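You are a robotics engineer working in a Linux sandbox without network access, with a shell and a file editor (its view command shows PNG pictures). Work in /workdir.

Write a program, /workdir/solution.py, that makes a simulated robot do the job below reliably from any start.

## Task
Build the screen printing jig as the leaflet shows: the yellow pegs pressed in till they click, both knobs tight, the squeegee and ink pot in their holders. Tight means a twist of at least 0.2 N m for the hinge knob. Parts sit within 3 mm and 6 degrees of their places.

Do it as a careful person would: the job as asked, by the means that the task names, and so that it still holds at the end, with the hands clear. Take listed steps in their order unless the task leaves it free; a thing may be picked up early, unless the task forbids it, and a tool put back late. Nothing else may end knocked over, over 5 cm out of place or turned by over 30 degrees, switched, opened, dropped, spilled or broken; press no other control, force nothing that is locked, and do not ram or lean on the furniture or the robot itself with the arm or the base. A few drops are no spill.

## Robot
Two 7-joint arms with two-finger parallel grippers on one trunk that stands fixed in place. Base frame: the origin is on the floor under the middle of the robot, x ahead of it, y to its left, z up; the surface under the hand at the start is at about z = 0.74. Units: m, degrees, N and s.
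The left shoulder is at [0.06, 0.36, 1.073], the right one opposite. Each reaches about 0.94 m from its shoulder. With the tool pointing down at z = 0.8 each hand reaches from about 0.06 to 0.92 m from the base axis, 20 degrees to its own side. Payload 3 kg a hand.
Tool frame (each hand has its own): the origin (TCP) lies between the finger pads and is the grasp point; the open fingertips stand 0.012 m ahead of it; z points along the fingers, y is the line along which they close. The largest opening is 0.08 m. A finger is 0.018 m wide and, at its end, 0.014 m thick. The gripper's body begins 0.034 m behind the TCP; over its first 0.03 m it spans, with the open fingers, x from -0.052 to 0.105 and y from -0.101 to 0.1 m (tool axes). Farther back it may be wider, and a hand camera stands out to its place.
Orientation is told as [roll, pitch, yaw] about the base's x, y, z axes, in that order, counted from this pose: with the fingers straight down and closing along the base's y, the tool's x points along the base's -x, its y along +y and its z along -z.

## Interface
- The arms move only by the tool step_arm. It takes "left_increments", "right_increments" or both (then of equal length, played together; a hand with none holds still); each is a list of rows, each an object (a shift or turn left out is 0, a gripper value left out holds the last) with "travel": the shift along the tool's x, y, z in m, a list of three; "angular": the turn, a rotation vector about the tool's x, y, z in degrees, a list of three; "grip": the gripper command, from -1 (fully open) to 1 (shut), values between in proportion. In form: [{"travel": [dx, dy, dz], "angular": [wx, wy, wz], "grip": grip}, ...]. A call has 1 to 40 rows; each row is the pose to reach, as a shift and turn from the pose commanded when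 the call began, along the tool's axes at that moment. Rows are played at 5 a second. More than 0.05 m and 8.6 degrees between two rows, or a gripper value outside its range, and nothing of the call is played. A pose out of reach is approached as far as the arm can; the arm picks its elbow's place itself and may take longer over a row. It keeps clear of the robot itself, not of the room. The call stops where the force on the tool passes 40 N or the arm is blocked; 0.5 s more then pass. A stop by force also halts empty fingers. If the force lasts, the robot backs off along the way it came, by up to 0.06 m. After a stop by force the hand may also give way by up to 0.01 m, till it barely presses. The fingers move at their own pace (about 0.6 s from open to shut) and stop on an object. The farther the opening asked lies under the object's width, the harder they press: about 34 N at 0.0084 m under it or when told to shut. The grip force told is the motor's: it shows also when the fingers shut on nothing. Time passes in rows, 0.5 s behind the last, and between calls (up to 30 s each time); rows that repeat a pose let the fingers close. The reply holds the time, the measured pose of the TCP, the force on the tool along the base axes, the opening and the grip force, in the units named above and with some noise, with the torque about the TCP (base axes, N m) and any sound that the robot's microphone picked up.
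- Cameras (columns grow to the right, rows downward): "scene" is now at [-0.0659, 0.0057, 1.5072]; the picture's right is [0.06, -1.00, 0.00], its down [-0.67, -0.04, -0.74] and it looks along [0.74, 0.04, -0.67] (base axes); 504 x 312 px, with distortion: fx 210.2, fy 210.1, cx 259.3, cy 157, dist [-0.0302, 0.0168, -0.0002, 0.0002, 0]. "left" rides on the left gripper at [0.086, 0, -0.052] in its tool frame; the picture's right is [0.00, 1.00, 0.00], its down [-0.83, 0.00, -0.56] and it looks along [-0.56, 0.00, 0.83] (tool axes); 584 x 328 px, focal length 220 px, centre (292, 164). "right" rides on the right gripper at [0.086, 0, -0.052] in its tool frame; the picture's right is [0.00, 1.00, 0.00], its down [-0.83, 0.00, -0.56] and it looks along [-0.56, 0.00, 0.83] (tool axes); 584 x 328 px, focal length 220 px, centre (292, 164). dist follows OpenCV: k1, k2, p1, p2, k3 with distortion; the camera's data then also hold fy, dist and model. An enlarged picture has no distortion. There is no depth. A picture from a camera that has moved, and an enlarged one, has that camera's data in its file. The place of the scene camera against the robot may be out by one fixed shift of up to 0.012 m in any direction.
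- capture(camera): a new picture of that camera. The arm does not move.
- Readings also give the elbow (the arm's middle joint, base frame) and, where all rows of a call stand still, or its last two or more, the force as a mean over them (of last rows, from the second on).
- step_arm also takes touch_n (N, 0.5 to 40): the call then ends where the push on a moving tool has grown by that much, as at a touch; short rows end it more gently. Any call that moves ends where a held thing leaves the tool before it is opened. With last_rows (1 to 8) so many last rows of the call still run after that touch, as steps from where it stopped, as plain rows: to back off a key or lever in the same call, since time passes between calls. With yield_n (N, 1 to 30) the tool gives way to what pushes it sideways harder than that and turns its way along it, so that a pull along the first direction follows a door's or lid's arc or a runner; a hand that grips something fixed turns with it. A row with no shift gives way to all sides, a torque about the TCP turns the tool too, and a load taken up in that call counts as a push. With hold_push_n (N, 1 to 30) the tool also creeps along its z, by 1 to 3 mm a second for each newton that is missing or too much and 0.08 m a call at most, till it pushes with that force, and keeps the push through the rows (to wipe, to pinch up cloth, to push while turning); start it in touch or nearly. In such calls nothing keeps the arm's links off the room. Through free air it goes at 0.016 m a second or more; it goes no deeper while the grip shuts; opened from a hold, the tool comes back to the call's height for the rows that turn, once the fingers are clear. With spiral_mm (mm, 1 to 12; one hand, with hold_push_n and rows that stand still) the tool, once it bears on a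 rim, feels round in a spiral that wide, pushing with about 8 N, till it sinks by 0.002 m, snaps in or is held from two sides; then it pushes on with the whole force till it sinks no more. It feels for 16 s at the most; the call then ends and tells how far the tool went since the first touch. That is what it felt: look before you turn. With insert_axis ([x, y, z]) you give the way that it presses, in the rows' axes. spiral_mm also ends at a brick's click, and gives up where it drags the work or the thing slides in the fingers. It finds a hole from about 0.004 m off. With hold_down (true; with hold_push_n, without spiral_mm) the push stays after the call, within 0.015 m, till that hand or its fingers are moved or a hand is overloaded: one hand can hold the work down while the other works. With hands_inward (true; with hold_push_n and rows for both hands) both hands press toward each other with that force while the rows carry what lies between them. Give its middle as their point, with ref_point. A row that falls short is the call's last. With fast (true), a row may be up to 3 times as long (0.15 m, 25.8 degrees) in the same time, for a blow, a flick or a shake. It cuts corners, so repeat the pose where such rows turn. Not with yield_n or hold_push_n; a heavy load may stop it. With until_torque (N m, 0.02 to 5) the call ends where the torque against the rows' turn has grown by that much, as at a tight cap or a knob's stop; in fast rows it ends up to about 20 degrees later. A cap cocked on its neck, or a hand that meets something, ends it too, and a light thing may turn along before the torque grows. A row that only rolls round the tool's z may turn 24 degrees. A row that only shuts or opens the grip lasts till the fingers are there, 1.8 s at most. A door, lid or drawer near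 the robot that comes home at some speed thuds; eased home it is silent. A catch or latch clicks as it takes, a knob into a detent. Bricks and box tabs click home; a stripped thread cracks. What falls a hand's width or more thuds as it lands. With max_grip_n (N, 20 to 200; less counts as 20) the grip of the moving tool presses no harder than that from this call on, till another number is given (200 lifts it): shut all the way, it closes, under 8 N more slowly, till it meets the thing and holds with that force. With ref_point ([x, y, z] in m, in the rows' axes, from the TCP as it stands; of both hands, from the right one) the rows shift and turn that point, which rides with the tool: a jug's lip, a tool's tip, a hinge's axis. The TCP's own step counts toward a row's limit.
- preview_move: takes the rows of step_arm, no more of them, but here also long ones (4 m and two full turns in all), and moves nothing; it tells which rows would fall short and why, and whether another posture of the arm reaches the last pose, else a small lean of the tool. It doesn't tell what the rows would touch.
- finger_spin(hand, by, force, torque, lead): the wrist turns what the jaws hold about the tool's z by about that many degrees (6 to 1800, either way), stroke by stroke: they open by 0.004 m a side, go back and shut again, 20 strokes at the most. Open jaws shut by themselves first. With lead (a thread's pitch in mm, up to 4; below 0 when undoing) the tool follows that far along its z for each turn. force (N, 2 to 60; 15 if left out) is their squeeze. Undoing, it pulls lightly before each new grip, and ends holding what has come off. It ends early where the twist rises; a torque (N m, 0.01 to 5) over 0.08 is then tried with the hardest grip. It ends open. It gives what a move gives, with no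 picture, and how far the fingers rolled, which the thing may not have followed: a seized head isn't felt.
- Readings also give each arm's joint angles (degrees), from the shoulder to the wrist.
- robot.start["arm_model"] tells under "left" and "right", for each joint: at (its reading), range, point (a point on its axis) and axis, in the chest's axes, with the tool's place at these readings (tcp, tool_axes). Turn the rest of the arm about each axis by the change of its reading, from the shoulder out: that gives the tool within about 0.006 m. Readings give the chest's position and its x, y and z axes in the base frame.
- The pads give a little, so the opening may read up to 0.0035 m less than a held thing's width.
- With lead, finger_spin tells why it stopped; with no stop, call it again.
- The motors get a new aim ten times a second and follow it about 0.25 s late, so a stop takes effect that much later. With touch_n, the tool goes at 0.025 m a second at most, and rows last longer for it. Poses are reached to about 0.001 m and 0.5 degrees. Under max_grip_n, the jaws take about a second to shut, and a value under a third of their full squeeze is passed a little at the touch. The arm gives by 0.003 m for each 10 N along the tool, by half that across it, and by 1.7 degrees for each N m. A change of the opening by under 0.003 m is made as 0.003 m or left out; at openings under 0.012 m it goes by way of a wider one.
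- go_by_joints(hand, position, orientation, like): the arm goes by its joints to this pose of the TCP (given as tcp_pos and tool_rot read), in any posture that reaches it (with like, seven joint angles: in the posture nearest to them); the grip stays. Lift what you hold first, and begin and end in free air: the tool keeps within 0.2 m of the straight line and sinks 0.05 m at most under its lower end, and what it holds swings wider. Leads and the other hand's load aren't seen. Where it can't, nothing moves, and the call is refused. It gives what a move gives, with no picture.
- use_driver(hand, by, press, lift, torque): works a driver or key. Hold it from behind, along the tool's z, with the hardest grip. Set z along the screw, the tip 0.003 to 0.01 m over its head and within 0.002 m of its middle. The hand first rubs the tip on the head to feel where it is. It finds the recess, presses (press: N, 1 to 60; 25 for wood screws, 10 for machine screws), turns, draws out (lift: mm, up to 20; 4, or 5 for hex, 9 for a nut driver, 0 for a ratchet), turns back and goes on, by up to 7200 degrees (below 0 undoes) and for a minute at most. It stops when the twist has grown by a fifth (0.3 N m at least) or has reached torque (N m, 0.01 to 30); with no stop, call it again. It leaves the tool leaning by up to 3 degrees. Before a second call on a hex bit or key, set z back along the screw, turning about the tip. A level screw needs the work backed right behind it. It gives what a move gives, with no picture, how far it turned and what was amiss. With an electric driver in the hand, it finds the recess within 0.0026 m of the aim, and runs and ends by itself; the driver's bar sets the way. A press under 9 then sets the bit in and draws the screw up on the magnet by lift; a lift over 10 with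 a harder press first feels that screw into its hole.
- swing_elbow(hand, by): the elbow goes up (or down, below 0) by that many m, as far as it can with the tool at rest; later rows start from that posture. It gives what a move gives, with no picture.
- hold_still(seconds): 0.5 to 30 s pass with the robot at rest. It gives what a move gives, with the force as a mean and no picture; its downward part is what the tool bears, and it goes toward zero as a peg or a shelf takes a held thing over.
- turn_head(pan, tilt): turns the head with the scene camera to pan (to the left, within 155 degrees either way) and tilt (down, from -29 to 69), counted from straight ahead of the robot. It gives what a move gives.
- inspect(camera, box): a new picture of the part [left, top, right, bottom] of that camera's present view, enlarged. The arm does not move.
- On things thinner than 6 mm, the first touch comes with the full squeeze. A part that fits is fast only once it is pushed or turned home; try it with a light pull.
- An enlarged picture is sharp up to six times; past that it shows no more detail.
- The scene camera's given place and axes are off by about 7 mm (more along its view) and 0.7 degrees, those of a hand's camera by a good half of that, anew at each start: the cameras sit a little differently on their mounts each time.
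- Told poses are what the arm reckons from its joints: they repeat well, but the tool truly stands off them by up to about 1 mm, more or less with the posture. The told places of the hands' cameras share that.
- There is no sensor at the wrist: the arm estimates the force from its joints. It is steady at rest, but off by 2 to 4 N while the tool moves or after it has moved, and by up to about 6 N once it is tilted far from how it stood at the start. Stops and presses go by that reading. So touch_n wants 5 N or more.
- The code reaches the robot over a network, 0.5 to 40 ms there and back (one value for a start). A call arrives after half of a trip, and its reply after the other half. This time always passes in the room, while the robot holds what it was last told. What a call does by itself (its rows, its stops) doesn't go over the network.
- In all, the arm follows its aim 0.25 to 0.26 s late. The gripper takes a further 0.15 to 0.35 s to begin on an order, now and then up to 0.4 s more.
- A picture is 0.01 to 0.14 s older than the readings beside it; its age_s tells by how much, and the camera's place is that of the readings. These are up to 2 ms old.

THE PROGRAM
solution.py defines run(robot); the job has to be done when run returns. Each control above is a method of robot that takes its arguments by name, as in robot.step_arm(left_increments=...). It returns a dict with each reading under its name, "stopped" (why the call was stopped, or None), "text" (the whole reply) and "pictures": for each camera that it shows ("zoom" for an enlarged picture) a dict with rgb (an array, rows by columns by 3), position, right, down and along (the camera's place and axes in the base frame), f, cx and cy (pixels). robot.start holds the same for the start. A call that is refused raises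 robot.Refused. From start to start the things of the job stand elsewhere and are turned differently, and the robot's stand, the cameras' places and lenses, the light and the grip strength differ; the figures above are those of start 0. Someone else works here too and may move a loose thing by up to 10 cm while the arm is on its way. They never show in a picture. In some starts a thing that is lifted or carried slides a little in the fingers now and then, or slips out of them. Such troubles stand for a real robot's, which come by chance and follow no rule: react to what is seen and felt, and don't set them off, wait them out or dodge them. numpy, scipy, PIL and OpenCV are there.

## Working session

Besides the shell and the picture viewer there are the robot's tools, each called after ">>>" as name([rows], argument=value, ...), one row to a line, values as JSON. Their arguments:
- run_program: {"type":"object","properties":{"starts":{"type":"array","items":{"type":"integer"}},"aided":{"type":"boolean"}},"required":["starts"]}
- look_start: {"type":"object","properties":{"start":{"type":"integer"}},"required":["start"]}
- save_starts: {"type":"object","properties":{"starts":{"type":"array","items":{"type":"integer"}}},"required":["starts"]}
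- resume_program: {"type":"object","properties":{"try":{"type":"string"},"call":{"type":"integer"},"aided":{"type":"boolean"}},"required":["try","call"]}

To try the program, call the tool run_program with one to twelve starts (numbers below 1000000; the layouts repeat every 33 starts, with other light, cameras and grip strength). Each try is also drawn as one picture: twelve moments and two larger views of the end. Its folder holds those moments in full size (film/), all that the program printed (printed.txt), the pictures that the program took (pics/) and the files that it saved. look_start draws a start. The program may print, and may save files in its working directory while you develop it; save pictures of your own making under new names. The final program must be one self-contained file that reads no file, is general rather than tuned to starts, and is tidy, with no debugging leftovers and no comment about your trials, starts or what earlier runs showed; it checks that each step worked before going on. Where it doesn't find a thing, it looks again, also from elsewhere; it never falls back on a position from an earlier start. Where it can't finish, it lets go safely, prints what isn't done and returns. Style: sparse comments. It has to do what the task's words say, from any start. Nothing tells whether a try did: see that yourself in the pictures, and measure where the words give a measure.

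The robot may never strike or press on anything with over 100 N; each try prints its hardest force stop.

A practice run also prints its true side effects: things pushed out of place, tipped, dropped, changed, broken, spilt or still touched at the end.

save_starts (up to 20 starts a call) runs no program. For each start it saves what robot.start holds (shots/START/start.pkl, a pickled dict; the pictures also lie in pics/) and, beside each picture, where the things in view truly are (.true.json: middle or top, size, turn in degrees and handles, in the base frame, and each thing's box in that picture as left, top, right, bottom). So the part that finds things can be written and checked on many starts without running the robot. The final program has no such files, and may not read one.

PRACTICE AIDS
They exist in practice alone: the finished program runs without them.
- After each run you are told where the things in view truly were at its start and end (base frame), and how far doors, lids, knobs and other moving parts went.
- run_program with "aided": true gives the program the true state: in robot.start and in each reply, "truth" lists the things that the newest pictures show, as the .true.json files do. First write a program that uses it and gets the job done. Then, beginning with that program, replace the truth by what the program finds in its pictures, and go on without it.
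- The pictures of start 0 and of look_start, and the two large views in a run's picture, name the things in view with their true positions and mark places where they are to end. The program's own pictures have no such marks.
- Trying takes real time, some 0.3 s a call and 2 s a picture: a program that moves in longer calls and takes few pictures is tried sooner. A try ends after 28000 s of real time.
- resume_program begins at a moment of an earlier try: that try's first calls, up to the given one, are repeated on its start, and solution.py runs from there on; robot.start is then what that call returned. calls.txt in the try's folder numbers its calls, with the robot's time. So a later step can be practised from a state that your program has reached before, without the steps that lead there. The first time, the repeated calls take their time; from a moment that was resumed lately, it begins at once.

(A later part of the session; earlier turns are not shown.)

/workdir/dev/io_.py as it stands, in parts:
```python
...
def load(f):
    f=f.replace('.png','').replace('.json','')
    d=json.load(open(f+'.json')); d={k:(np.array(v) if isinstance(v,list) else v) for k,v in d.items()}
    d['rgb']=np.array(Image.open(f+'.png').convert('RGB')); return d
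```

```bash
cd /workdir; for s in 2 3 7; do echo "=== $s"; grep -v -E '^      |SNAP|follow_base b' runs/013_start$s/ev.txt | cut -c1-190 | tail -n +8; done
```

```text
=== 2
64 t121 = stock_up 
64 t121 > draw_base_near  
78 t170 = examine peg[721.5 -285.2 763.5] y-1.4 t0.1 s0.98 e[-0.5 -0.2 0.5] 
78 t170 > pick  peg[721.5 -285.2 763.5] y-1.4 t0.1 s0.98 e[-0.5 -0.2 0.5] R seat c0.1 w14 tilt0 at[-0 0 23] z[0.0 0.0 -1.0]  
83 t179  = grip w13.1 peg[721.3 -285.4 763.5] y-136.4 t0.2 s0.95 e[1.3 -1.4 -1.5] 
88 t185  = look_in_hand peg[693.2 36.0 786.7] y-134.8 t7.4 s0.69 e[-0.8 -0.0 0.7] in [-1.4 -0.2 21.5][-178.9 -0.1 -11.4] 
88 t185 = line_up  
88 t185 > set_down  R seat[17 36 -9]
90 t193  = look_in_hand peg[604.9 175.7 791.4] y-20.0 t0.7 s0.70 e[-0.1 -0.3 0.4] in [-1.6 -0.1 21.4][-178.8 -0.1 -12.1] 
99 t215 = examine peg[606.1 175.1 760.6] y-20.5 t0.1 s0.98 e[0.1 -0.9 0.6] 
99 t215 > pick  peg[606.1 175.1 760.6] y-20.5 t0.1 s0.98 e[0.1 -0.9 0.6] L seat c0.1 w14 tilt0 at[-0 0 23] z[0.0 0.0 -1.0]  
104 t225  = grip w12.6 peg[606.5 175.3 760.5] y114.7 t0.5 s0.86 e[0.5 -0.7 0.5] 
109 t230  = look_in_hand peg[696.2 35.2 785.9] y90.2 t4.6 s0.84 e[0.2 -0.8 0.9] in [0.1 0.1 24.5][-179.5 -0.0 -6.8] 
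109 t230 = line_up [696.8 32.4 770.8] yaw-90 tilt4 
112 t244  = press 28 4 left joints allow a turn about the tool's z of: [170.0, -200.0] the left went: [0.0001, 0.0002, -0.0064] heard: snap stopped in row 6: SANK~meas 
112 t244 = insert True off[-0.1 -0.6 0.7] 
116 t247 = verify peg[697.3 34.4 759.6] y90.2 t2.3 s0.97 e[0.3 0.4 0.6] 
121 t260 = examine peg[720.1 -184.8 763.0] y3.6 t0.1 s0.98 e[-0.9 0.2 -0.0] 
121 t260 > pick  peg[720.1 -184.8 763.0] y3.6 t0.1 s0.98 e[-0.9 0.2 -0.0] R seat c0.1 w14 tilt0 at[-0 0 23] z[0.0 0.0 -1.0]  
126 t270  = grip w13.1 peg[720.3 -184.7 763.0] y-131.5 t0.2 s0.95 e[-0.7 0.3 0.0] 
131 t275  = look_in_hand peg[618.8 34.0 785.4] y-134.8 t3.9 s0.67 e[-0.2 -0.0 0.4] in [-0.9 0.0 22.7][179.9 -0.0 5.7] 
131 t275 = line_up [616.6 35.3 769.0] yaw45 tilt4 
134 t297  = press 28 4 right joints allow a turn about the tool's z of: [150.0, -230.0] the right went: [-0.0012, -0.0004, -0.0025] 
135 t314  = press 28 1 right joints allow a turn about the tool's z of: [150.0, -230.0] the right went: [-0.0001, -0.0001, -0.0027] 
135 t314 = insert False off[-0.2 -0.3 1.0] 
139 t318  = look_in_hand peg[611.8 30.7 781.5] y-135.2 t26.5 s0.73 e[-3.2 -3.3 4.5] in [-2.1 -0.3 16.4][-172.3 -0.4 -47.1] 
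139 t318  ! follow_base the base is not where it was base[680.3 1.4 773.3] y1.2 t0.0 s0.20 e[0.3 3.4 -10.7]
139 t318 > recover  
140 t319  > set_down  R
140 t319  ! set_down there is no room to set the peg down base[680.3 1.4 773.3] y1.2 t0.0 s0.20 e[-0.7 3.4 -21.7]
142 t323 > search  peg [612 30 801]
158 t346 = examine peg[608.1 32.6 761.3] y-4.1 t6.1 s0.98 e[1.1 -0.4 0.3] 
158 t346 > pick  peg[608.1 32.6 761.3] y-4.1 t6.1 s0.98 e[1.1 -0.4 0.3] L seat c0.2 w14 tilt6 at[-0 0 23] z[0.0 0.0 -1.0]  
163 t355  = grip w13.0 peg[607.9 32.6 761.3] y153.2 t6.1 s0.99 e[0.9 -0.4 0.3] 
168 t359  = look_in_hand peg[616.3 35.4 785.3] y157.6 t1.1 s0.91 e[1.3 -0.6 0.3] in [0.7 -0.0 23.6][-180.0 0.0 1.7] 
168 t359 = line_up [610.6 36.6 770.0] yaw-22 tilt1 
171 t374  = press 28 4 left joints allow a turn about the tool's z of: [250.0, -140.0] the left went: [-0.0005, -0.0006, -0.006] heard: snap stopped in row 6: SANK~meas 
171 t374 = insert True off[0.0 -0.3 0.2] 
175 t376 = verify peg[610.0 36.7 759.0] y158.1 t1.4 s0.99 e[0.0 -0.3 1.0] 
180 t388 = examine peg[666.1 -314.4 755.5] y-54.3 t90.1 s0.80 e[0.1 0.6 0.5] 
180 t388 > pick  peg[666.1 -314.4 755.5] y-54.3 t90.1 s0.80 e[0.1 0.6 0.5] R hand over c3.6 w7 tilt0 at[-7 0 -3] z[1.0 0.0 0.0]  
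185 t396  = grip w5.8 peg[666.0 -314.5 755.5] y-54.2 t90.4 s0.86 e[-1.0 -0.5 0.5] 
187 t399 > hand_over  R seat[-88 0 -9]
188 t399  = look_in_hand peg[671.2 -320.6 781.1] y-53.9 t136.4 s0.37 e[4.2 -6.6 1.1] in [-13.6 -0.1 1.7][-0.9 -43.8 1.0] 
189 t399  = meeting [672.3 0.0 862.1] yaw70 tilt61 
191 t404  = look_in_hand peg[679.7 19.7 880.5] y71.2 t76.2 s0.47 e[0.7 4.7 8.5] in [-15.2 0.6 2.4][-2.0 -43.2 1.2] 
196 t415  = grip w12.6 peg[680.7 19.2 880.5] y71.4 t76.8 s0.30 e[1.7 4.2 8.5] 
200 t422 ! hand_over the right arm was stopped on its way peg[680.7 19.2 880.5] y71.4 t76.8 s0.30 e[0.7 3.2 8.5]
200 t422 > recover  
201 t423  > set_down  L
202 t424  ! set_down the right arm was stopped on its way peg[680.7 19.2 880.5] y71.4 t76.8 s0.30 e[0.7 3.2 -11.5]
202 t424 > search  peg [681 19 900]
203 t425 ! search the right arm was stopped on its way peg[680.7 19.2 880.5] y71.4 t76.8 s0.30 e[0.7 3.2 -11.5]
203 t425 > recover  
=== 3
61 t107 = stock_up 
61 t107 > draw_base_near  
75 t152 = examine peg[688.8 -481.2 755.4] y-26.0 t90.0 s0.83 e[-0.2 -0.2 0.4] 
75 t152 > pick  peg[688.8 -481.2 755.4] y-26.0 t90.0 s0.83 e[-0.2 -0.2 0.4] R hand over c3.6 w7 tilt0 at[7 0 -3] z[-1.0 0.0 -0.0]  
80 t161  = grip w5.9 peg[689.0 -481.2 755.4] y-26.0 t90.3 s0.86 e[0.0 -0.2 0.4] 
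82 t163 > hand_over  R seat[17 36 -9]
83 t163  = look_in_hand peg[694.1 -484.8 783.0] y-25.8 t136.0 s0.58 e[6.1 -3.8 2.0] in [-15.3 -0.5 -3.2][67.7 -1.0 -165.0] 
84 t163  = meeting [674.7 0.0 860.5] yaw71 tilt60 
86 t168  = look_in_hand peg[678.0 17.2 879.3] y70.3 t75.8 s0.57 e[1.0 1.2 6.3] in [-15.4 -0.5 -3.1][66.7 -1.0 -165.5] 
91 t178  = grip w12.6 peg[678.2 17.4 878.7] y70.9 t75.7 s0.24 e[1.2 1.4 5.7] 
98 t190  = look_in_hand peg[674.5 -63.8 783.8] y-161.3 t47.9 s0.85 e[1.5 0.2 -0.2] in [-11.5 -0.6 27.5][-170.2 -2.7 -50.2] 
101 t196  = look_in_hand peg[666.3 -64.9 787.0] y45.3 t0.2 s0.97 e[0.3 0.1 -1.0] in [-11.0 -0.5 27.9][-170.4 -2.6 -49.8] 
101 t196 = line_up [662.8 -68.5 775.6] yaw-133 tilt33 
104 t205  = press 28 4 left joints allow a turn about the tool's z of: [150.0, -220.0] the left went: [0.0002, -0.0006, -0.0065] heard: snap stopped in row 6: SANK~meas 
104 t205 = insert True off[-0.8 -0.8 -1.1] 
108 t207 = verify peg[667.4 -65.0 758.8] y45.3 t0.8 s1.00 e[0.4 -0.0 0.8] 
113 t220 = examine peg[759.8 -266.2 755.4] y113.3 t89.9 s0.90 e[-0.2 -0.2 0.4] 
113 t220 > pick  peg[759.8 -266.2 755.4] y113.3 t89.9 s0.90 e[-0.2 -0.2 0.4] R hand over c4.1 w7 tilt0 at[-7 0 -3] z[1.0 0.0 0.0]  
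118 t233  ! grip the fingers did not get the peg peg[759.6 -266.6 755.4] y113.4 t90.3 s0.83
118 t233 > recover  
124 t243 = examine peg[763.4 -226.4 747.2] y-172.5 t89.9 s0.91 e[0.4 -0.4 0.2] 
124 t243 > pick  peg[763.4 -226.4 747.2] y-172.5 t89.9 s0.91 e[0.4 -0.4 0.2] R set down c7.8 w24 tilt8 at[8 -2 12] z[-1.0 0.1 0.0]  
129 t255  = grip w22.7 peg[763.1 -226.4 747.2] y-172.6 t90.2 s0.89 e[0.1 -0.4 0.2] 
131 t257 > set_down  R seat[-63 36 -9]
133 t269  = look_in_hand peg[708.0 66.3 787.2] y89.9 t89.9 s0.93 e[0.0 -0.7 0.2] in [-1.3 -12.0 8.2][-65.7 74.7 74.8] 
142 t292 = examine peg[708.5 66.9 755.5] y89.8 t89.9 s0.90 e[0.5 -0.1 0.5] 
142 t292 > pick  peg[708.5 66.9 755.5] y89.8 t89.9 s0.90 e[0.5 -0.1 0.5] R hand over c3.7 w7 tilt0 at[-7 0 -3] z[1.0 0.0 0.0]  
148 t309  = grip w5.9 peg[708.0 66.0 755.4] y89.9 t90.3 s0.90 e[-0.0 -1.0 0.4] 
150 t312 > hand_over  R seat[-63 36 -9]
151 t312  = look_in_hand peg[708.4 66.0 781.4] y89.7 t91.4 s0.36 e[-0.6 -0.0 0.4] in [-2.8 -0.0 6.4][0.0 -89.0 0.0] 
152 t312  = meeting [674.7 0.0 830.5] yaw90 tilt45 
154 t314  = look_in_hand peg[675.0 15.1 836.7] y90.1 t46.0 s0.47 e[-0.0 0.1 -0.3] in [-3.0 -0.0 6.2][0.0 -88.7 0.0] 
159 t325  = grip w12.6 peg[675.6 15.5 836.9] y89.2 t46.5 s0.93 e[-0.4 -0.5 -0.1] 
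166 t335  = look_in_hand peg[587.6 -65.2 785.1] y90.5 t1.7 s0.69 e[-0.4 -0.2 0.1] in [-0.2 0.0 23.3][179.9 -0.0 2.5] 
166 t335 = line_up [587.4 -66.0 769.5] yaw-90 tilt2 
169 t345  = press 28 4 left joints allow a turn about the tool's z of: [180.0, -200.0] the left went: [-0.0005, -0.0007, -0.0086] heard: snap stopped in row 6: SANK~meas 
169 t345 = insert True off[-0.4 -0.4 0.1] 
173 t348 = verify peg[587.5 -65.9 758.5] y90.2 t0.6 s0.99 e[0.5 0.1 0.5] 
178 t360 = examine peg[695.6 -408.1 755.4] y100.5 t89.9 s0.89 e[0.6 -1.1 0.4] 
178 t360 > pick  peg[695.6 -408.1 755.4] y100.5 t89.9 s0.89 e[0.6 -1.1 0.4] R set down c8.3 w24 tilt0 at[-7 5 12] z[1.0 0.0 0.0]  
183 t369  = grip w23.1 peg[695.6 -407.8 755.4] y100.5 t90.0 s0.96 e[-0.4 0.2 0.4] 
185 t372 > set_down  R seat[-88 0 -9]
187 t384  = look_in_hand peg[710.4 66.5 786.1] y89.8 t89.9 s0.96 e[0.4 -0.5 1.1] in [-4.9 -12.0 7.1][-69.2 -69.3 -69.2] 
196 t406 = examine peg[711.3 67.2 755.5] y89.8 t89.9 s0.91 e[0.3 0.2 0.5] 
196 t406 > pick  peg[711.3 67.2 755.5] y89.8 t89.9 s0.91 e[0.3 0.2 0.5] R hand over c3.8 w7 tilt0 at[-7 0 -3] z[1.0 0.0 0.0]  
199 t417 ! pick the peg is not where it was peg[711.3 67.2 755.5] y89.8 t89.9 s0.00
199 t417 > recover  
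206 t434 = examine  
206 t434 > recover  
=== 7
60 t110 = stock_up 
60 t110 > draw_base_near  
74 t162 = examine peg[812.5 -521.7 756.0] y-115.8 t90.0 s0.76 e[0.5 0.3 1.0] 
74 t162 > pick  peg[812.5 -521.7 756.0] y-115.8 t90.0 s0.76 e[0.5 0.3 1.0] R hand over c4.1 w7 tilt0 at[7 0 -3] z[-1.0 0.0 -0.0]  
79 t173  = grip w6.1 peg[812.2 -521.6 756.0] y-115.6 t89.7 s0.74 e[3.2 -0.6 1.0] 
81 t176 > hand_over  R seat[17 36 -9]
82 t176  = look_in_hand peg[809.4 -520.6 782.3] y-117.0 t87.4 s0.82 e[0.4 0.4 1.3] in [3.0 -0.1 5.0][-1.3 92.6 1.3] 
83 t176  = meeting [680.0 0.0 832.8] yaw-68 tilt51 
85 t181  = look_in_hand peg[672.6 12.7 842.8] y-69.6 t36.4 s0.94 e[-0.4 -0.3 0.8] in [2.9 -0.1 4.8][-1.3 92.0 1.3] 
90 t191  = grip w12.9 peg[673.4 13.0 842.2] y-69.5 t37.9 s0.93 e[0.4 -0.0 1.2] 
97 t202  = look_in_hand peg[693.3 -115.1 786.0] y-44.3 t4.5 s0.86 e[1.3 -1.1 1.0] in [3.6 0.2 25.3][0.0 -169.4 0.1] 
97 t202 = line_up [692.1 -114.7 772.3] yaw-45 tilt11 
100 t224  = press 28 4 left joints allow a turn about the tool's z of: [210.0, -150.0] the left went: [0.0006, -0.0015, -0.0048] 
101 t241  = press 28 1 left joints allow a turn about the tool's z of: [210.0, -150.0] the left went: [0.0, 0.0, -0.002] 
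101 t241 = insert False off[1.1 -2.0 -0.6] 
105 t245  = look_in_hand peg[693.3 -120.0 778.6] y134.6 t47.3 s0.60 e[2.3 -3.0 -0.4] in [-7.9 0.2 22.2][-0.7 143.3 -0.0] 
105 t245  ! follow_base the base is not where it was base[696.3 -157.3 773.8] y-5.0 t0.0 s0.10 e[23.3 -1.3 -13.2]
105 t245 > recover  
106 t246  > set_down  L
108 t253   = look_in_hand peg[789.6 26.8 795.0] y158.7 t1.6 s0.43 e[-2.4 1.8 -3.0] in [-6.4 0.1 23.6][-0.8 143.0 0.3] 
118 t275 = examine peg[786.8 25.7 756.0] y160.0 t89.9 s0.88 e[0.8 -0.3 1.0] 
118 t275 > pick  peg[786.8 25.7 756.0] y160.0 t89.9 s0.88 e[0.8 -0.3 1.0] L set down c6.8 w14 tilt15 at[-8 0 17] z[1.0 0.0 -0.3]  
123 t284  = grip w12.9 peg[787.0 25.6 756.0] y159.9 t89.5 s0.90 e[1.0 -0.4 1.0] 
125 t287 > set_down  L seat[17 36 -9]
127 t296  = look_in_hand peg[738.9 27.7 786.5] y109.9 t89.9 s1.00 e[0.9 -1.3 0.5] in [-14.3 0.0 12.3][-142.7 -0.0 -109.7] 
135 t312 = examine peg[739.0 27.6 756.1] y110.0 t89.9 s0.87 e[1.0 -0.4 1.1] 
135 t312 > pick  peg[739.0 27.6 756.1] y110.0 t89.9 s0.87 e[1.0 -0.4 1.1] L hand over c3.8 w7 tilt0 at[7 0 -3] z[-1.0 0.0 -0.0]  
140 t324  = grip w5.9 peg[739.1 27.5 756.1] y109.8 t89.7 s0.86 e[0.1 -1.5 1.1] 
142 t326 > hand_over  L seat[17 36 -9]
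143 t326  = look_in_hand peg[739.2 27.3 782.2] y109.8 t87.6 s0.92 e[0.2 -0.7 1.2] in [2.7 0.0 7.1][0.0 92.2 -0.1] 
144 t326  = meeting [680.0 0.0 830.8] yaw70 tilt48 
146 t332  = look_in_hand peg[675.0 -14.3 837.2] y70.0 t39.7 s0.90 e[0.0 0.7 0.2] in [3.2 0.0 7.2][0.1 92.6 -0.1] 
151 t342  = grip w12.9 peg[674.2 -14.4 837.7] y70.0 t39.9 s0.88 e[0.2 0.6 0.7] 
158 t353  = look_in_hand peg[692.8 -115.7 786.2] y68.0 t7.8 s0.72 e[-0.2 1.3 0.2] in [0.0 -0.1 25.1][0.0 -180.0 -0.8] 
161 t355  = look_in_hand peg[690.3 -99.5 786.2] y68.4 t0.2 s0.75 e[0.3 1.5 0.2] in [0.0 -0.1 25.1][-0.0 179.9 0.8] 
161 t355 = line_up [690.4 -99.6 771.9] yaw69 tilt1 
164 t373  = press 28 4 right joints allow a turn about the tool's z of: [190.0, -190.0] the right went: [-0.0001, -0.0001, -0.0081] heard: snap stopped in row 6: SANK~meas 
164 t373 = insert True off[-0.3 0.2 -2.2] 
168 t376 = verify peg[690.2 -99.6 758.8] y68.5 t1.0 s0.97 e[-0.8 0.4 0.8] 
172 t385 = examine peg[773.9 -525.4 756.0] y-73.7 t90.0 s0.81 e[-0.1 0.6 1.0] 
172 t385 > pick  peg[773.9 -525.4 756.0] y-73.7 t90.0 s0.81 e[-0.1 0.6 1.0] R set down c6.3 w14 tilt0 at[7 0 16] z[-1.0 0.0 -0.0]  
178 t398  = grip w12.7 peg[773.6 -525.8 756.0] y-73.5 t89.6 s0.78 e[-0.4 0.2 1.0] 
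180 t401 > set_down  R seat[-63 36 -9]
182 t416  = look_in_hand peg[738.2 26.5 785.8] y-129.7 t88.7 s0.65 e[-0.8 -0.5 1.8] in [-15.9 0.0 7.8][0.0 91.3 -0.0] 
191 t439 = examine peg[741.3 26.9 756.0] y-130.6 t89.9 s0.84 e[1.3 -0.1 1.0] 
191 t439 > pick  peg[741.3 26.9 756.0] y-130.6 t89.9 s0.84 e[1.3 -0.1 1.0] L hand over c3.6 w7 tilt0 at[7 0 -3] z[-1.0 0.0 -0.0]  
196 t452  = grip w5.9 peg[741.5 26.7 756.0] y-130.3 t90.3 s0.85 e[-0.5 0.7 1.0] 
198 t454 > hand_over  L seat[-63 36 -9]
199 t454  = look_in_hand peg[736.9 19.0 781.4] y-132.2 t134.5 s0.58 e[-4.1 -7.0 1.4] in [-14.7 1.7 -1.4][69.4 1.4 -165.0] 
200 t454  = meeting [680.0 0.0 846.6] yaw-68 tilt60 
202 t458  = look_in_hand peg[688.5 -15.9 863.3] y-70.2 t75.9 s0.59 e[2.5 -2.9 7.3] in [-14.8 1.7 -1.3][67.9 1.4 -165.6] 
207 t469  = grip w12.7 peg[686.6 -16.5 862.7] y-69.9 t75.7 s0.32 e[1.6 -3.5 7.7] 
214 t480  = look_in_hand peg[624.2 -106.7 779.0] y164.6 t66.5 s0.98 e[8.2 -1.7 1.0] in [-19.5 2.0 29.2][158.2 -6.2 76.7] 
217 t485  = look_in_hand peg[609.4 -101.4 784.8] y-108.8 t4.6 s0.47 e[0.4 5.6 -8.2] in [-19.6 3.8 29.2][154.7 -12.5 77.2] 
217 t485 = line_up  
217 t485 > set_down  R seat[-63 36 -9]
219 t496  = look_in_hand peg[665.3 73.9 786.4] y-149.8 t88.7 s0.82 e[6.3 4.9 4.4] in [-19.4 3.8 29.3][155.4 -12.4 75.4] 
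228 t518 = examine peg[657.6 68.4 756.1] y-160.9 t89.9 s0.88 e[1.6 0.4 1.1] 
228 t518 > pick  peg[657.6 68.4 756.1] y-160.9 t89.9 s0.88 e[1.6 0.4 1.1] L hand over c3.6 w7 tilt0 at[7 0 -3] z[-1.0 0.0 -0.0]  
234 t534  = grip w5.9 peg[657.5 67.9 756.0] y-160.9 t90.2 s0.83 e[1.5 -0.1 1.0] 
236 t536 > hand_over  L seat[-63 36 -9]
237 t536  ! look_in_hand the peg is not seen in the fingers peg[658.4 69.0 781.5] y-160.8 t90.3 s0.00 e[2.4 0.0 0.5]
237 t536 > recover  
238 t537  > set_down  L
241 t544   ! look_in_hand the peg is not seen in the fingers peg[738.8 26.5 786.1] y10.0 t89.9 s0.00 e[-2.2 -0.5 0.1]
243 t548 > search  peg [739 27 786]
258 t566 = examine peg[742.7 26.5 756.0] y8.6 t89.9 s0.84 e[1.7 -0.5 1.0] 
258 t566 > pick  peg[742.7 26.5 756.0] y8.6 t89.9 s0.84 e[1.7 -0.5 1.0] L hand over c3.6 w7 tilt0 at[-7 0 -3] z[1.0 0.0 0.0]  
263 t575  = grip w5.9 peg[742.4 26.5 756.0] y8.6 t90.0 s0.90 e[1.4 0.5 1.0] 
265 t577 > hand_over  L seat[-63 36 -9]
266 t577  = look_in_hand peg[751.2 26.8 781.7] y8.5 t135.2 s0.37 e[10.2 0.8 0.7] in [-14.9 -0.4 -1.5][1.0 -44.7 -1.7] 
267 t577  = meeting [680.0 0.0 847.0] yaw-70 tilt60 
269 t582  = look_in_hand peg[683.9 -11.9 858.2] y-70.4 t82.6 s0.44 e[-0.1 1.1 2.2] in [-7.6 0.3 -3.7][1.4 -37.0 -2.2] 
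274 t592  = grip w12.9 peg[683.8 -13.6 856.6] y-71.1 t82.8 s0.27 e[-0.2 0.4 1.6] 
281 t604  = look_in_hand peg[616.7 -104.3 786.3] y158.1 t65.7 s0.99 e[3.7 -1.3 1.3] in [-13.3 -0.3 21.1][0.8 129.2 0.8] 
281 t604 = line_up  
281 t604 > set_down  R seat[-63 36 -9]
283 t614  = look_in_hand peg[714.5 50.2 790.9] y140.0 t0.2 s0.70 e[-2.5 2.2 -4.1] in [-13.2 -0.3 21.4][0.8 129.5 0.8] 
292 t637 = examine peg[708.0 54.8 756.0] y143.4 t89.9 s0.85 e[1.0 -0.2 1.0] 
292 t637 > pick  peg[708.0 54.8 756.0] y143.4 t89.9 s0.85 e[1.0 -0.2 1.0] L hand over c7.0 w7 tilt15 at[8 0 -5] z[-1.0 0.0 0.3]  
297 t649  = grip w5.9 peg[708.3 54.7 756.0] y143.6 t89.7 s0.86 e[1.3 -0.3 1.0] 
299 t651 > hand_over  L seat[-63 36 -9]
300 t651  = look_in_hand peg[707.7 54.2 781.9] y143.5 t87.0 s0.94 e[0.7 -0.8 0.9] in [3.1 0.0 10.3][0.0 77.7 -0.0] 
301 t651  = meeting [680.0 0.0 832.2] yaw70 tilt51 
303 t656  = look_in_hand peg[673.0 -19.4 836.6] y-109.7 t54.1 s0.85 e[-0.0 0.6 0.6] in [3.8 -0.0 10.1][0.1 74.7 -0.1] 
308 t666  = grip w13.1 peg[672.0 -19.6 836.9] y-109.7 t55.2 s0.85 e[0.0 0.4 0.9] 
315 t677  = look_in_hand peg[609.4 -101.3 785.3] y68.4 t2.6 s0.75 e[-0.6 0.7 0.3] in [-0.7 0.0 22.8][0.0 177.3 -0.0] 
315 t677 = line_up [610.3 -101.3 769.6] yaw69 tilt3 
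318 t700  = press 28 1 right joints allow a turn about the tool's z of: [130.0, -200.0] the right went: [0.0001, 0.0, -0.0027] 
319 t718  = press 28 1 right joints allow a turn about the tool's z of: [130.0, -200.0] the right went: [0.0003, 0.0005, -0.0046] heard: snap stopped in row 6: SANK~meas 
319 t718 = insert True off[0.2 0.9 -2.5] 
323 t721 = verify peg[610.5 -101.3 758.7] y68.6 t1.1 s0.98 e[-0.5 0.7 0.7] 
327 t728 = examine peg[723.0 -337.4 756.0] y-131.2 t89.9 s0.82 e[-0.0 0.6 1.0] 
327 t728 > pick  peg[723.0 -337.4 756.0] y-131.2 t89.9 s0.82 e[-0.0 0.6 1.0] R set down c6.2 w14 tilt0 at[7 0 16] z[-1.0 0.0 -0.0]  
332 t740  = grip w12.9 peg[722.7 -337.3 756.0] y-131.2 t89.6 s0.78 e[-0.3 0.7 1.0] 
334 t742 > set_down  R seat[-88 0 -9]
335 t756 ! set_down the right arm was stopped on its way peg[722.7 -337.3 756.0] y-131.2 t89.6 s0.78
335 t756 > recover  
336 t757  > set_down  R
337 t758  ! set_down the right arm was stopped on its way peg[722.7 -337.3 756.0] y-131.2 t89.6 s0.78
339 t762 > search  peg [737 -36 849]
340 t763 ! search the right arm was stopped on its way peg[722.7 -337.3 756.0] y-131.2 t89.6 s0.78
340 t763 > recover  
```

```bash
cd /workdir; sh(){ awk -v a=$2 -v b=$3 '{ if (match($0,/^  \[[0-9]+\]/)) { n=substr($0,4,RLENGTH-4)+0; if(n>=a&&n<=b&&$2!="inspect") print } }' runs/$1/log.txt | sed -E 's/(left|right) joints allow a turn about the tool.s z of/J/; s/ +/ /g' | cut -c1-${4:-260}; }; declare -f sh > dev/sh.sh; sh 013_start0 91 93; echo; sh 013_start2 132 136; echo; sh 013_start7 98 102; echo; sh 013_start2 197 200 400; echo; sh 013_start7 334 335 400; echo; sh 013_start3 114 118
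```

```text
 [91] t193(1.8) r step_a4 [678.1 87.7 785.8] [-0.1 3.4 67.4] F [-2.2 0.5 -1.8] T [-0.05 -0.15 0.09] w12.9 g34 
 [92] t196(4.4) r step_a21 {'touch_n': 6} [679.1 87.9 775.6] [-0.1 3.4 67.4] F [-1.1 -1.2 -2. ] T [ 0.11 -0.11 0.08] w12.9 g34 stopped in row 14: TOUCH~line
 [93] t201(6.6) r step_a6 {'hold_push_n': 28, 'spiral_mm': 4, 'insert_axis': [-0.05930637357596162, 0.0017422562876447945, 0.9982383075179475]} [678.8 87.6 768.2] [-0.2 2.9 67.4] F [-0.9 -1.4 -0.2] T [0.1 0. 0.11] w12.9 g34 the right went: [-0.0002, -0.0005, -

 [132] t277(2.6) r step_a4 [618. 33.6 785.2] [-0.1 3.3 45.1] F [-0.4 -0.5 0.3] T [-0.01 -0.22 0.07] w13.1 g34 
 [133] t280(4.9) r step_a21 {'touch_n': 6} [617.5 35.4 776. ] [-0.3 3.5 45.1] F [-0.3 2.3 -1.3] T [ 0.25 -0.16 0.13] w13.1 g33 stopped in row 13: TOUCH~line
 [134] t297(29.3) r step_a6 {'hold_push_n': 28, 'spiral_mm': 4, 'insert_axis': [-0.06104853953485688, 0.005226197703418169, 0.9981211162370157]} [616.3 35.1 772.5] [-0.8 3.9 44.7] F [-2.8 -3.1 10.6] T [0.31 0.07 0.01] w13.1 g33 the right went: [-0.0012, -0.000
 [135] t314(27.9) r step_a6 {'hold_push_n': 28, 'spiral_mm': 1, 'insert_axis': [-0.06801529066524815, 0.013929847822632818, 0.9975870285721239]} [616.4 35. 770. ] [-0.9 3.6 44.8] F [ 2.1 -0.6 9. ] T [-0.04 0.03 0.04] w13.1 g33 the right went: [-0.0001, -0.0001
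 [136] t316(4.2) r step_a8 [615.3 32.3 787.1] [-0.9 4.4 44.2] F [ 1.5 -2.7 -13.1] T [ 0.06 -0.23 0. ] w13.1 g33 

 [98] t204(2.0) l step_a4 [ 692.5 -114.3 790.4] [ -0.3 -10.7 -44.4] F [0.9 0.2 0.4] T [-0.08 0.25 -0.03] w12.9 g25 
 [99] t207(4.8) l step_a21 {'touch_n': 6} [ 692.7 -115.2 779.5] [ -0.4 -10.8 -44.3] F [-0.8 -2.7 0.4] T [0.01 0.06 0.12] w12.9 g26 stopped in row 16: TOUCH~line
 [100] t224(29.0) l step_a6 {'hold_push_n': 28, 'spiral_mm': 4, 'insert_axis': [0.18738131458572466, 0.006857602984705988, 0.9822633130812888]} [ 693.3 -116.7 773.8] [ 0. -11. -45.1] F [1.5 0.4 6.6] T [-0.14 -0.11 0. ] w12.9 g26 the left went: [0.0006, -0.0015
 [101] t241(29.2) l step_a6 {'hold_push_n': 28, 'spiral_mm': 1, 'insert_axis': [0.1908089953765448, -0.0, 0.9816271834476642]} [ 693.2 -116.7 771.7] [ 0. -10.8 -45.1] F [-2. 7.4 8.4] T [-0.09 0.07 0.03] w12.9 g25 the left went: [0.0, 0.0, -0.002]
 [102] t243(4.1) l step_a8 [ 691.8 -119.6 790.5] [ -0.2 -10.7 -45.1] F [-0.2 2.8 -8.6] T [-0.14 0.09 -0.19] w12.9 g25 

 [197] t416(1.5) r step_a1 [673.6 -0.7 865.4] [ 0.4 -60.5 69.4] F [-0.3 -0.1 -0.2] T [-0.03 -0.33 0.22] w13.8 g0 
 [198] t418(1.7) r step_a6 [664.5 -25.3 880. ] [ 0.3 -60.5 69.4] F [-0.4 1.5 1.2] T [-0.2 -0.09 0.24] w13.8 g0 
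 [199] t419(1.5) r step_a3 [646.8 -74.3 909.4] [ 0.2 -60.5 69.8] F [-0.1 0.1 2.4] T [-0.11 0.06 0.27] w13.8 g0 
 [200] t422(3.6) r step_a16 [ 505.8 -338.9 979.2] [ 0. -23.4 26.5] F [ 0. 0.5 -0.8] T [ 0.04 -0.04 0.1 ] w13.8 g0 right hand out of reach, approached as far as the arm can: row 10 (row 10: joint 6, 7 at its end (1 is at the shoulder); short by 0.022 m and 4.0 degrees)

 [334] t742(1.4) r step_a3 [ 721. -340.6 787.3] [ 0. 0.5 48.7] F [-0.9 0.3 -1.7] T [ 0.01 -0.31 -0.15] w12.9 g25 
 [335] t756(14.6) r step_a18 [733.8 -40.2 836.9] [ 0.3 0. 50.1] F [-0.2 -0.2 -2.1] T [-0.1 -0.08 -0.01] w12.9 g25 right hand out of reach, approached as far as the arm can: row 13 (row 13: joint 1 at its end (1 is at the shoulder); short by 0.031 m and 0.0 degrees)

 [114] t226(4.5) r step_a24 [ 762.3 -276.3 804.4] [ -0.2 -0.1 113.6] F [ 0.1 -0.7 2.6] T [-0.04 0.06 0.11] w18.9 g0 
 [116] t228(1.0) r step_a4 {'touch_n': 7} [ 762.6 -277.1 792.8] [ -0.2 -0.1 113.6] F [-0.6 -0.3 2. ] T [-0.18 0.03 0.12] w18.9 g0 
 [117] t232(2.9) r step_a16 {'touch_n': 7} [ 762.5 -276.4 764.5] [ 0. 0.3 113.6] F [0.9 1. 0.2] T [-0.17 0.15 0.07] w18.9 g0 
 [118] t233(1.4) r step_a1 [ 762.5 -276.4 764.5] [ 0. 0.3 113.6] F [ 1. 0.9 -0.1] T [-0.13 0.16 0.06] w0.0 g31 
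```

```bash
cd /workdir; cat dev/mont.py; ls runs/013_start0/ov | tr '\n' ' '; python3 dev/mont.py pics/m.png 3 0.6 runs/013_start0/ov/{0090,0118,0134,0173,0209,0231}_hand.jpg
```

```text
import sys
from PIL import Image
out=sys.argv[1]; nc=int(sys.argv[2]); sc=float(sys.argv[3]); fs=sys.argv[4:]
ims=[Image.open(f).convert('RGB') for f in fs]
w=max(i.width for i in ims); h=max(i.height for i in ims)
rot = sc<0; sc=abs(sc)
w=int(w*sc);h=int(h*sc)
M=Image.new('RGB',(w*nc,h*((len(ims)+nc-1)//nc)))
for k,i in enumerate(ims):
    if rot: i=i.rotate(180)
    M.paste(i.resize((int(i.width*sc),int(i.height*sc)),Image.LANCZOS),((k%nc)*w,(k//nc)*h))
M.save(out)
0067_base.jpg 0075_base.jpg 0080_exam.jpg 0090_base.jpg 0090_hand.jpg 0097_base.jpg 0097_verify.jpg 0101_exam.jpg 0104_fail_pick.jpg 0110_exam.jpg 0118_hand.jpg 0122_hand.jpg 0134_base.jpg 0134_hand.jpg 0141_base.jpg 0141_verify.jpg 0146_exam.jpg 0155_hand.jpg 0163_exam.jpg 0173_hand.jpg 0176_hand.jpg 0188_base.jpg 0188_hand.jpg 0190_hand.jpg 0198_exam.jpg 0209_base.jpg 0209_hand.jpg 0216_base.jpg 0216_verify.jpg 0221_exam.jpg 0231_base.jpg 0231_hand.jpg 0238_base.jpg 0238_verify.jpg 0242_exam.jpg 0252_base.jpg 0252_hand.jpg 0258_base.jpg 0258_verify.jpg 
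```

View /workdir/pics/m.png

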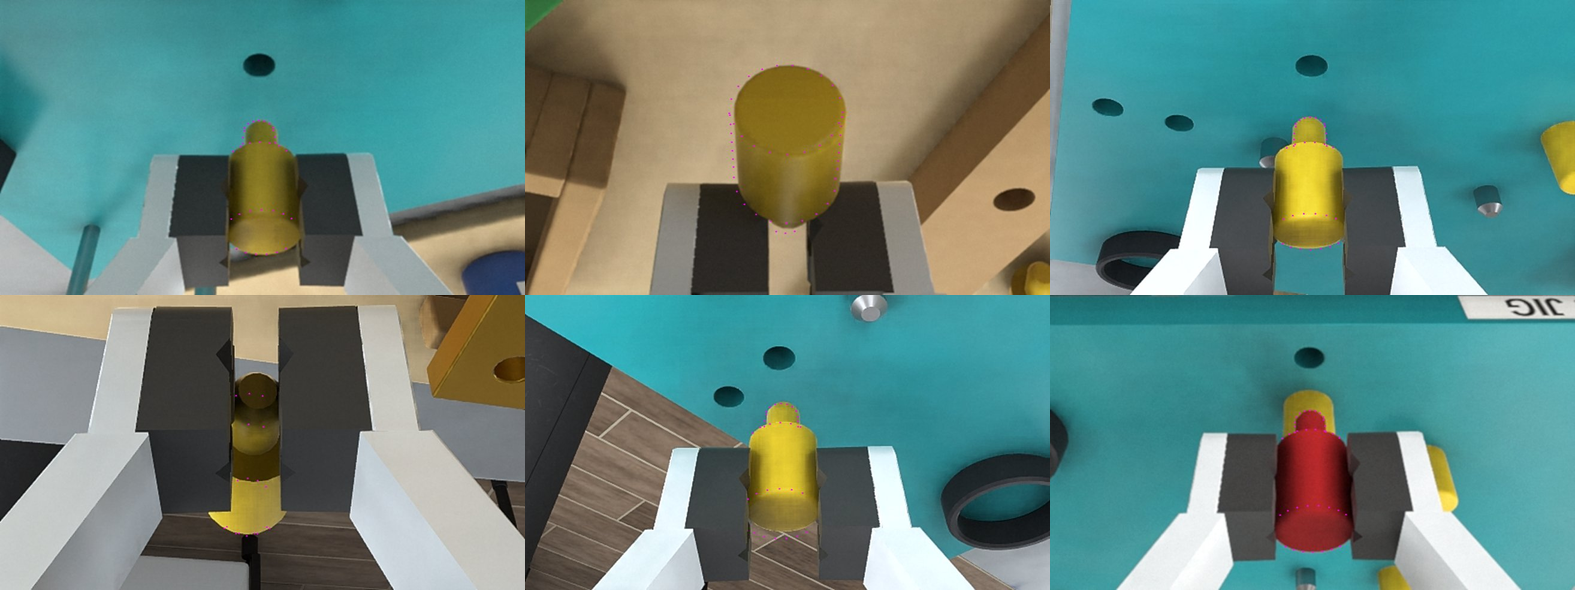

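```bash
cd /workdir; . dev/sh.sh; sh 013_start0 199 212 150; grep -E "^\s+\[(19[0-9]|200)\]" runs/013_start2/log.txt | cut -c1-30 | tail -2; python3 dev/mont.py pics/m.png 2 0.7 runs/013_start3/ov/{0113,0124}_exam.jpg; ls runs/013_start3/pics | sed -n 60,90p | tr '\n' ' '
```

```text
 [199] t420(2.7) r step_a14 [ 419.5 -500.4 1019.5] [0.2 0. 0.1] F [-2. -1.7 -1.5] T [0.07 0. 0.02] w79.9 g0 
 [200] t425(3.9) l step_a22 [ 617.7 -149.8 813.3] [ -0.1 -0.2 -95.8] F [ 1.1 1.5 -1.5] T [-0.23 -0.02 0.21] w29.9 g0 
 [202] t427(1.4) l step_a5 {'touch_n': 7} [ 618.6 -149.4 801.3] [ 0. -0.7 -95.8] F [ 0.3 0.3 -0.3] T [-0.17 -0.01 0.2 ] w29.9 g0 
 [203] t431(2.9) l step_a16 {'touch_n': 7} [ 618.4 -149.7 773.1] [ 0. -0.7 -95.8] F [ 2.7 0.1 -1.3] T [-0.07 0.35 0.11] w29.9 g0 
 [204] t432(1.3) l step_a1 [ 618.4 -149.6 773.2] [ 0. -0.7 -95.8] F [ 2.7 0.4 -1. ] T [-0.02 0.19 0.1 ] w12.6 g34 
 [205] t433(1.7) l step_a4 [ 618.2 -149.6 779.6] [ 0. -0.7 -95.8] F [ 1.9 1. -2. ] T [-0.12 0.1 -0.07] w12.6 g34 
 [206] t434(1.4) l step_a3 [ 618.8 -149.7 799.4] [ 0. -0.7 -95.8] F [ 1.7 0.7 -2. ] T [-0.17 -0.13 -0.11] w12.6 g34 
 [207] t437(3.6) l step_a11 [573.6 50.4 797.6] [ 0.1 -0.3 -135.4] F [ 1.3 2.6 -1.5] T [-0.34 0.14 0.19] w12.6 g34 
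 [210] t439(2.3) l step_a5 [571.3 46.9 786.6] [ 0.3 3.8 -135.3] F [ 2.5 -0.1 0.5] T [0.01 0.16 0.1 ] w12.6 g34 
 [211] t441(3.7) l step_a21 {'touch_n': 6} [571.3 47.2 780.4] [ 0.3 3.9 -135.3] F [1.8 0.1 0.3] T [-0.05 0.13 -0.02] w12.2 g34 stopped in row 9: TOUCH
 [212] t449(13.2) l step_a6 {'hold_push_n': 28, 'spiral_mm': 4, 'insert_axis': [-0.06801529066524817, -0.0052238387991591535, 0.997670602826365]} [572
  [199] t419(1.5) r step_a3  [
  [200] t422(3.6) r step_a16  
068_zoom.png 069_zoom.json 069_zoom.png 070_zoom.json 070_zoom.png 073_zoom.json 073_zoom.png 074_zoom.json 074_zoom.png 075_zoom.json 075_zoom.png 076_zoom.json 076_zoom.png 079_zoom.json 079_zoom.png 089_zoom.json 089_zoom.png 092_zoom.json 092_zoom.png 094_zoom.json 094_zoom.png 096_zoom.json 096_zoom.png 103_zoom.json 103_zoom.png 107_zoom.json 107_zoom.png 110_zoom.json 110_zoom.png 120_zoom.json 120_zoom.png 
```

```bash
cd /workdir; python3 - <<'EOF'
import pickle,numpy as np,glob
np.set_printoptions(precision=3,suppress=True,linewidth=200)
s=pickle.load(open('shots/0/start.pkl','rb'))
m=s['arm_model']
for side in m:
    print(side, {k:v for k,v in m[side].items() if k!='joints'} if isinstance(m[side],dict) else m[side])
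    for j in m[side]['joints']: print('  ',j)
for f in sorted(glob.glob('shots/*/start.pkl'))[:5]:
    s=pickle.load(open(f,'rb')); print(s['left_joint angles'],s['right_joint angles'],s['chest position'])
EOF
. dev/sh.sh; sh 013_start2 200 203 420;  sh 013_start7 335 340 420
```

```text
left {'at': [4.31, -17.44, 6.78, 142.22, 2.42, 55.2, 9.39], 'range': [[-164.0, 164.0], [-99.0, 99.0], [-164.0, 164.0], [6.0, 174.0], [-164.0, 164.0], [-33.0, 179.0], [-209.0, 119.0]], 'point': [[0.06, 0.36, 0.0], [0.06, 0.36, 0.0], [-0.0345, 0.3671, 0.3015], [0.0427, 0.3515, 0.326], [0.3995, 0.2891, 0.1742], [0.3995, 0.2891, 0.1742], [0.4863, 0.2748, 0.0671]], 'axis': [[0.0, 0.0, -1.0], [0.0751, 0.9972, 0.0], [0.2989, -0.0225, -0.954], [0.1868, 0.9818, 0.0354], [-0.8096, 0.1335, 0.5716], [0.1632, 0.9866, 0.0007], [0.0009, -0.0009, 1.0]], 'slides': [False, False, False, False, False, False, False], 'tcp': [0.4862, 0.2749, -0.0329], 'tool_axes': [[-1.0, 0.0001, 0.0009], [0.0001, 1.0, 0.0009], [-0.0009, 0.0009, -1.0]]}
 [200] t422(3.6) r step_a16 [ 505.8 -338.9 979.2] [ 0. -23.4 26.5] F [ 0. 0.5 -0.8] T [ 0.04 -0.04 0.1 ] w13.8 g0 right hand out of reach, approached as far as the arm can: row 10 (row 10: joint 6, 7 at its end (1 is at the shoulder); short by 0.022 m and 4.0 degrees)
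 [201] t423(1.2) l step_a3 [684.7 30.9 903.8] [ 3.4 61.3 74.5] F [ 0.9 -1. -0.9] T [ 0.08 0.17 -0.26] w12.6 g33 
 [202] t424(1.1) r step_a7 [ 503.4 -343. 979.2] [ -0.1 -23.4 26. ] F [ 0.7 0.9 -0.9] T [-0.08 -0.01 0.15] w13.8 g0 right hand out of reach, approached as far as the arm can: row 1 (row 1: joint 6, 7 at its end (1 is at the shoulder); short by 0.027 m and 5.0 degrees)
 [203] t425(0.8) r step_a7 [ 501.3 -345.6 978.3] [ -0.5 -23.2 25.7] F [ 0.6 -0.1 -0.6] T [-0.03 -0.15 0.17] w13.8 g0 right hand out of reach, approached as far as the arm can: row 1 (row 1: joint 6, 7 at its end (1 is at the shoulder); short by 0.027 m and 5.0 degrees)
 [335] t756(14.6) r step_a18 [733.8 -40.2 836.9] [ 0.3 0. 50.1] F [-0.2 -0.2 -2.1] T [-0.1 -0.08 -0.01] w12.9 g25 right hand out of reach, approached as far as the arm can: row 13 (row 13: joint 1 at its end (1 is at the shoulder); short by 0.031 m and 0.0 degrees)
 [336] t757(1.3) r step_a3 [734.1 -40.3 856.7] [ 0.3 -0.1 50.1] F [ 0.2 0.6 -1.8] T [-0.2 -0.1 -0.04] w12.9 g25 
 [337] t758(1.1) r step_a6 [734.3 -39.3 855.9] [ 0.3 0. 50.1] F [ 0.1 -0.9 -2.2] T [-0.08 -0.21 0.08] w12.9 g25 right hand out of reach, approached as far as the arm can: row 1 (row 1: joint 1 at its end (1 is at the shoulder); short by 0.022 m and 0.0 degrees)
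 [338] t760(1.4) r step_a1 [734.3 -39.3 855.9] [ 0.3 0. 49.6] F [-0.9 -0.6 -1.4] T [-0.08 -0.29 0.05] w21.1 g0 
 [339] t762(1.5) r step_a8 [733.4 -40.2 906.2] [ 0.3 0. 49.6] F [ 0. 0.2 -1.9] T [ 0.02 -0.05 -0.18] w21.1 g0 
 [340] t763(0.9) r step_a18 [733.4 -40.2 906.1] [ 0.3 0. 49.6] F [-0.1 0.2 -1.9] T [ 0.03 -0.06 -0.19] w79.4 g0 right hand out of reach, approached as far as the arm can: row 1 (row 1: joint 1 at its end (1 is at the shoulder); short by 0.005 m and 8.0 degrees)Traceback (most recent call last):
  File "<stdin>", line 7, in <module>
KeyError: 'joints'
```

```bash
cd /workdir; ls runs/013_start0/film; python3 -c "
from PIL import Image
im=Image.open('runs/013_start0/film.png'); print(im.size); w,h=im.size; im.crop((0,int(h*0.5),w,h)).save('pics/m.png')"
```

```text
00_0s.png
01_17s.png
02_39s.png
03_66s.png
04_104s.png
05_150s.png
06_180s.png
07_231s.png
08_289s.png
09_372s.png
10_439s.png
11_529s.png
(1280, 1000)
```

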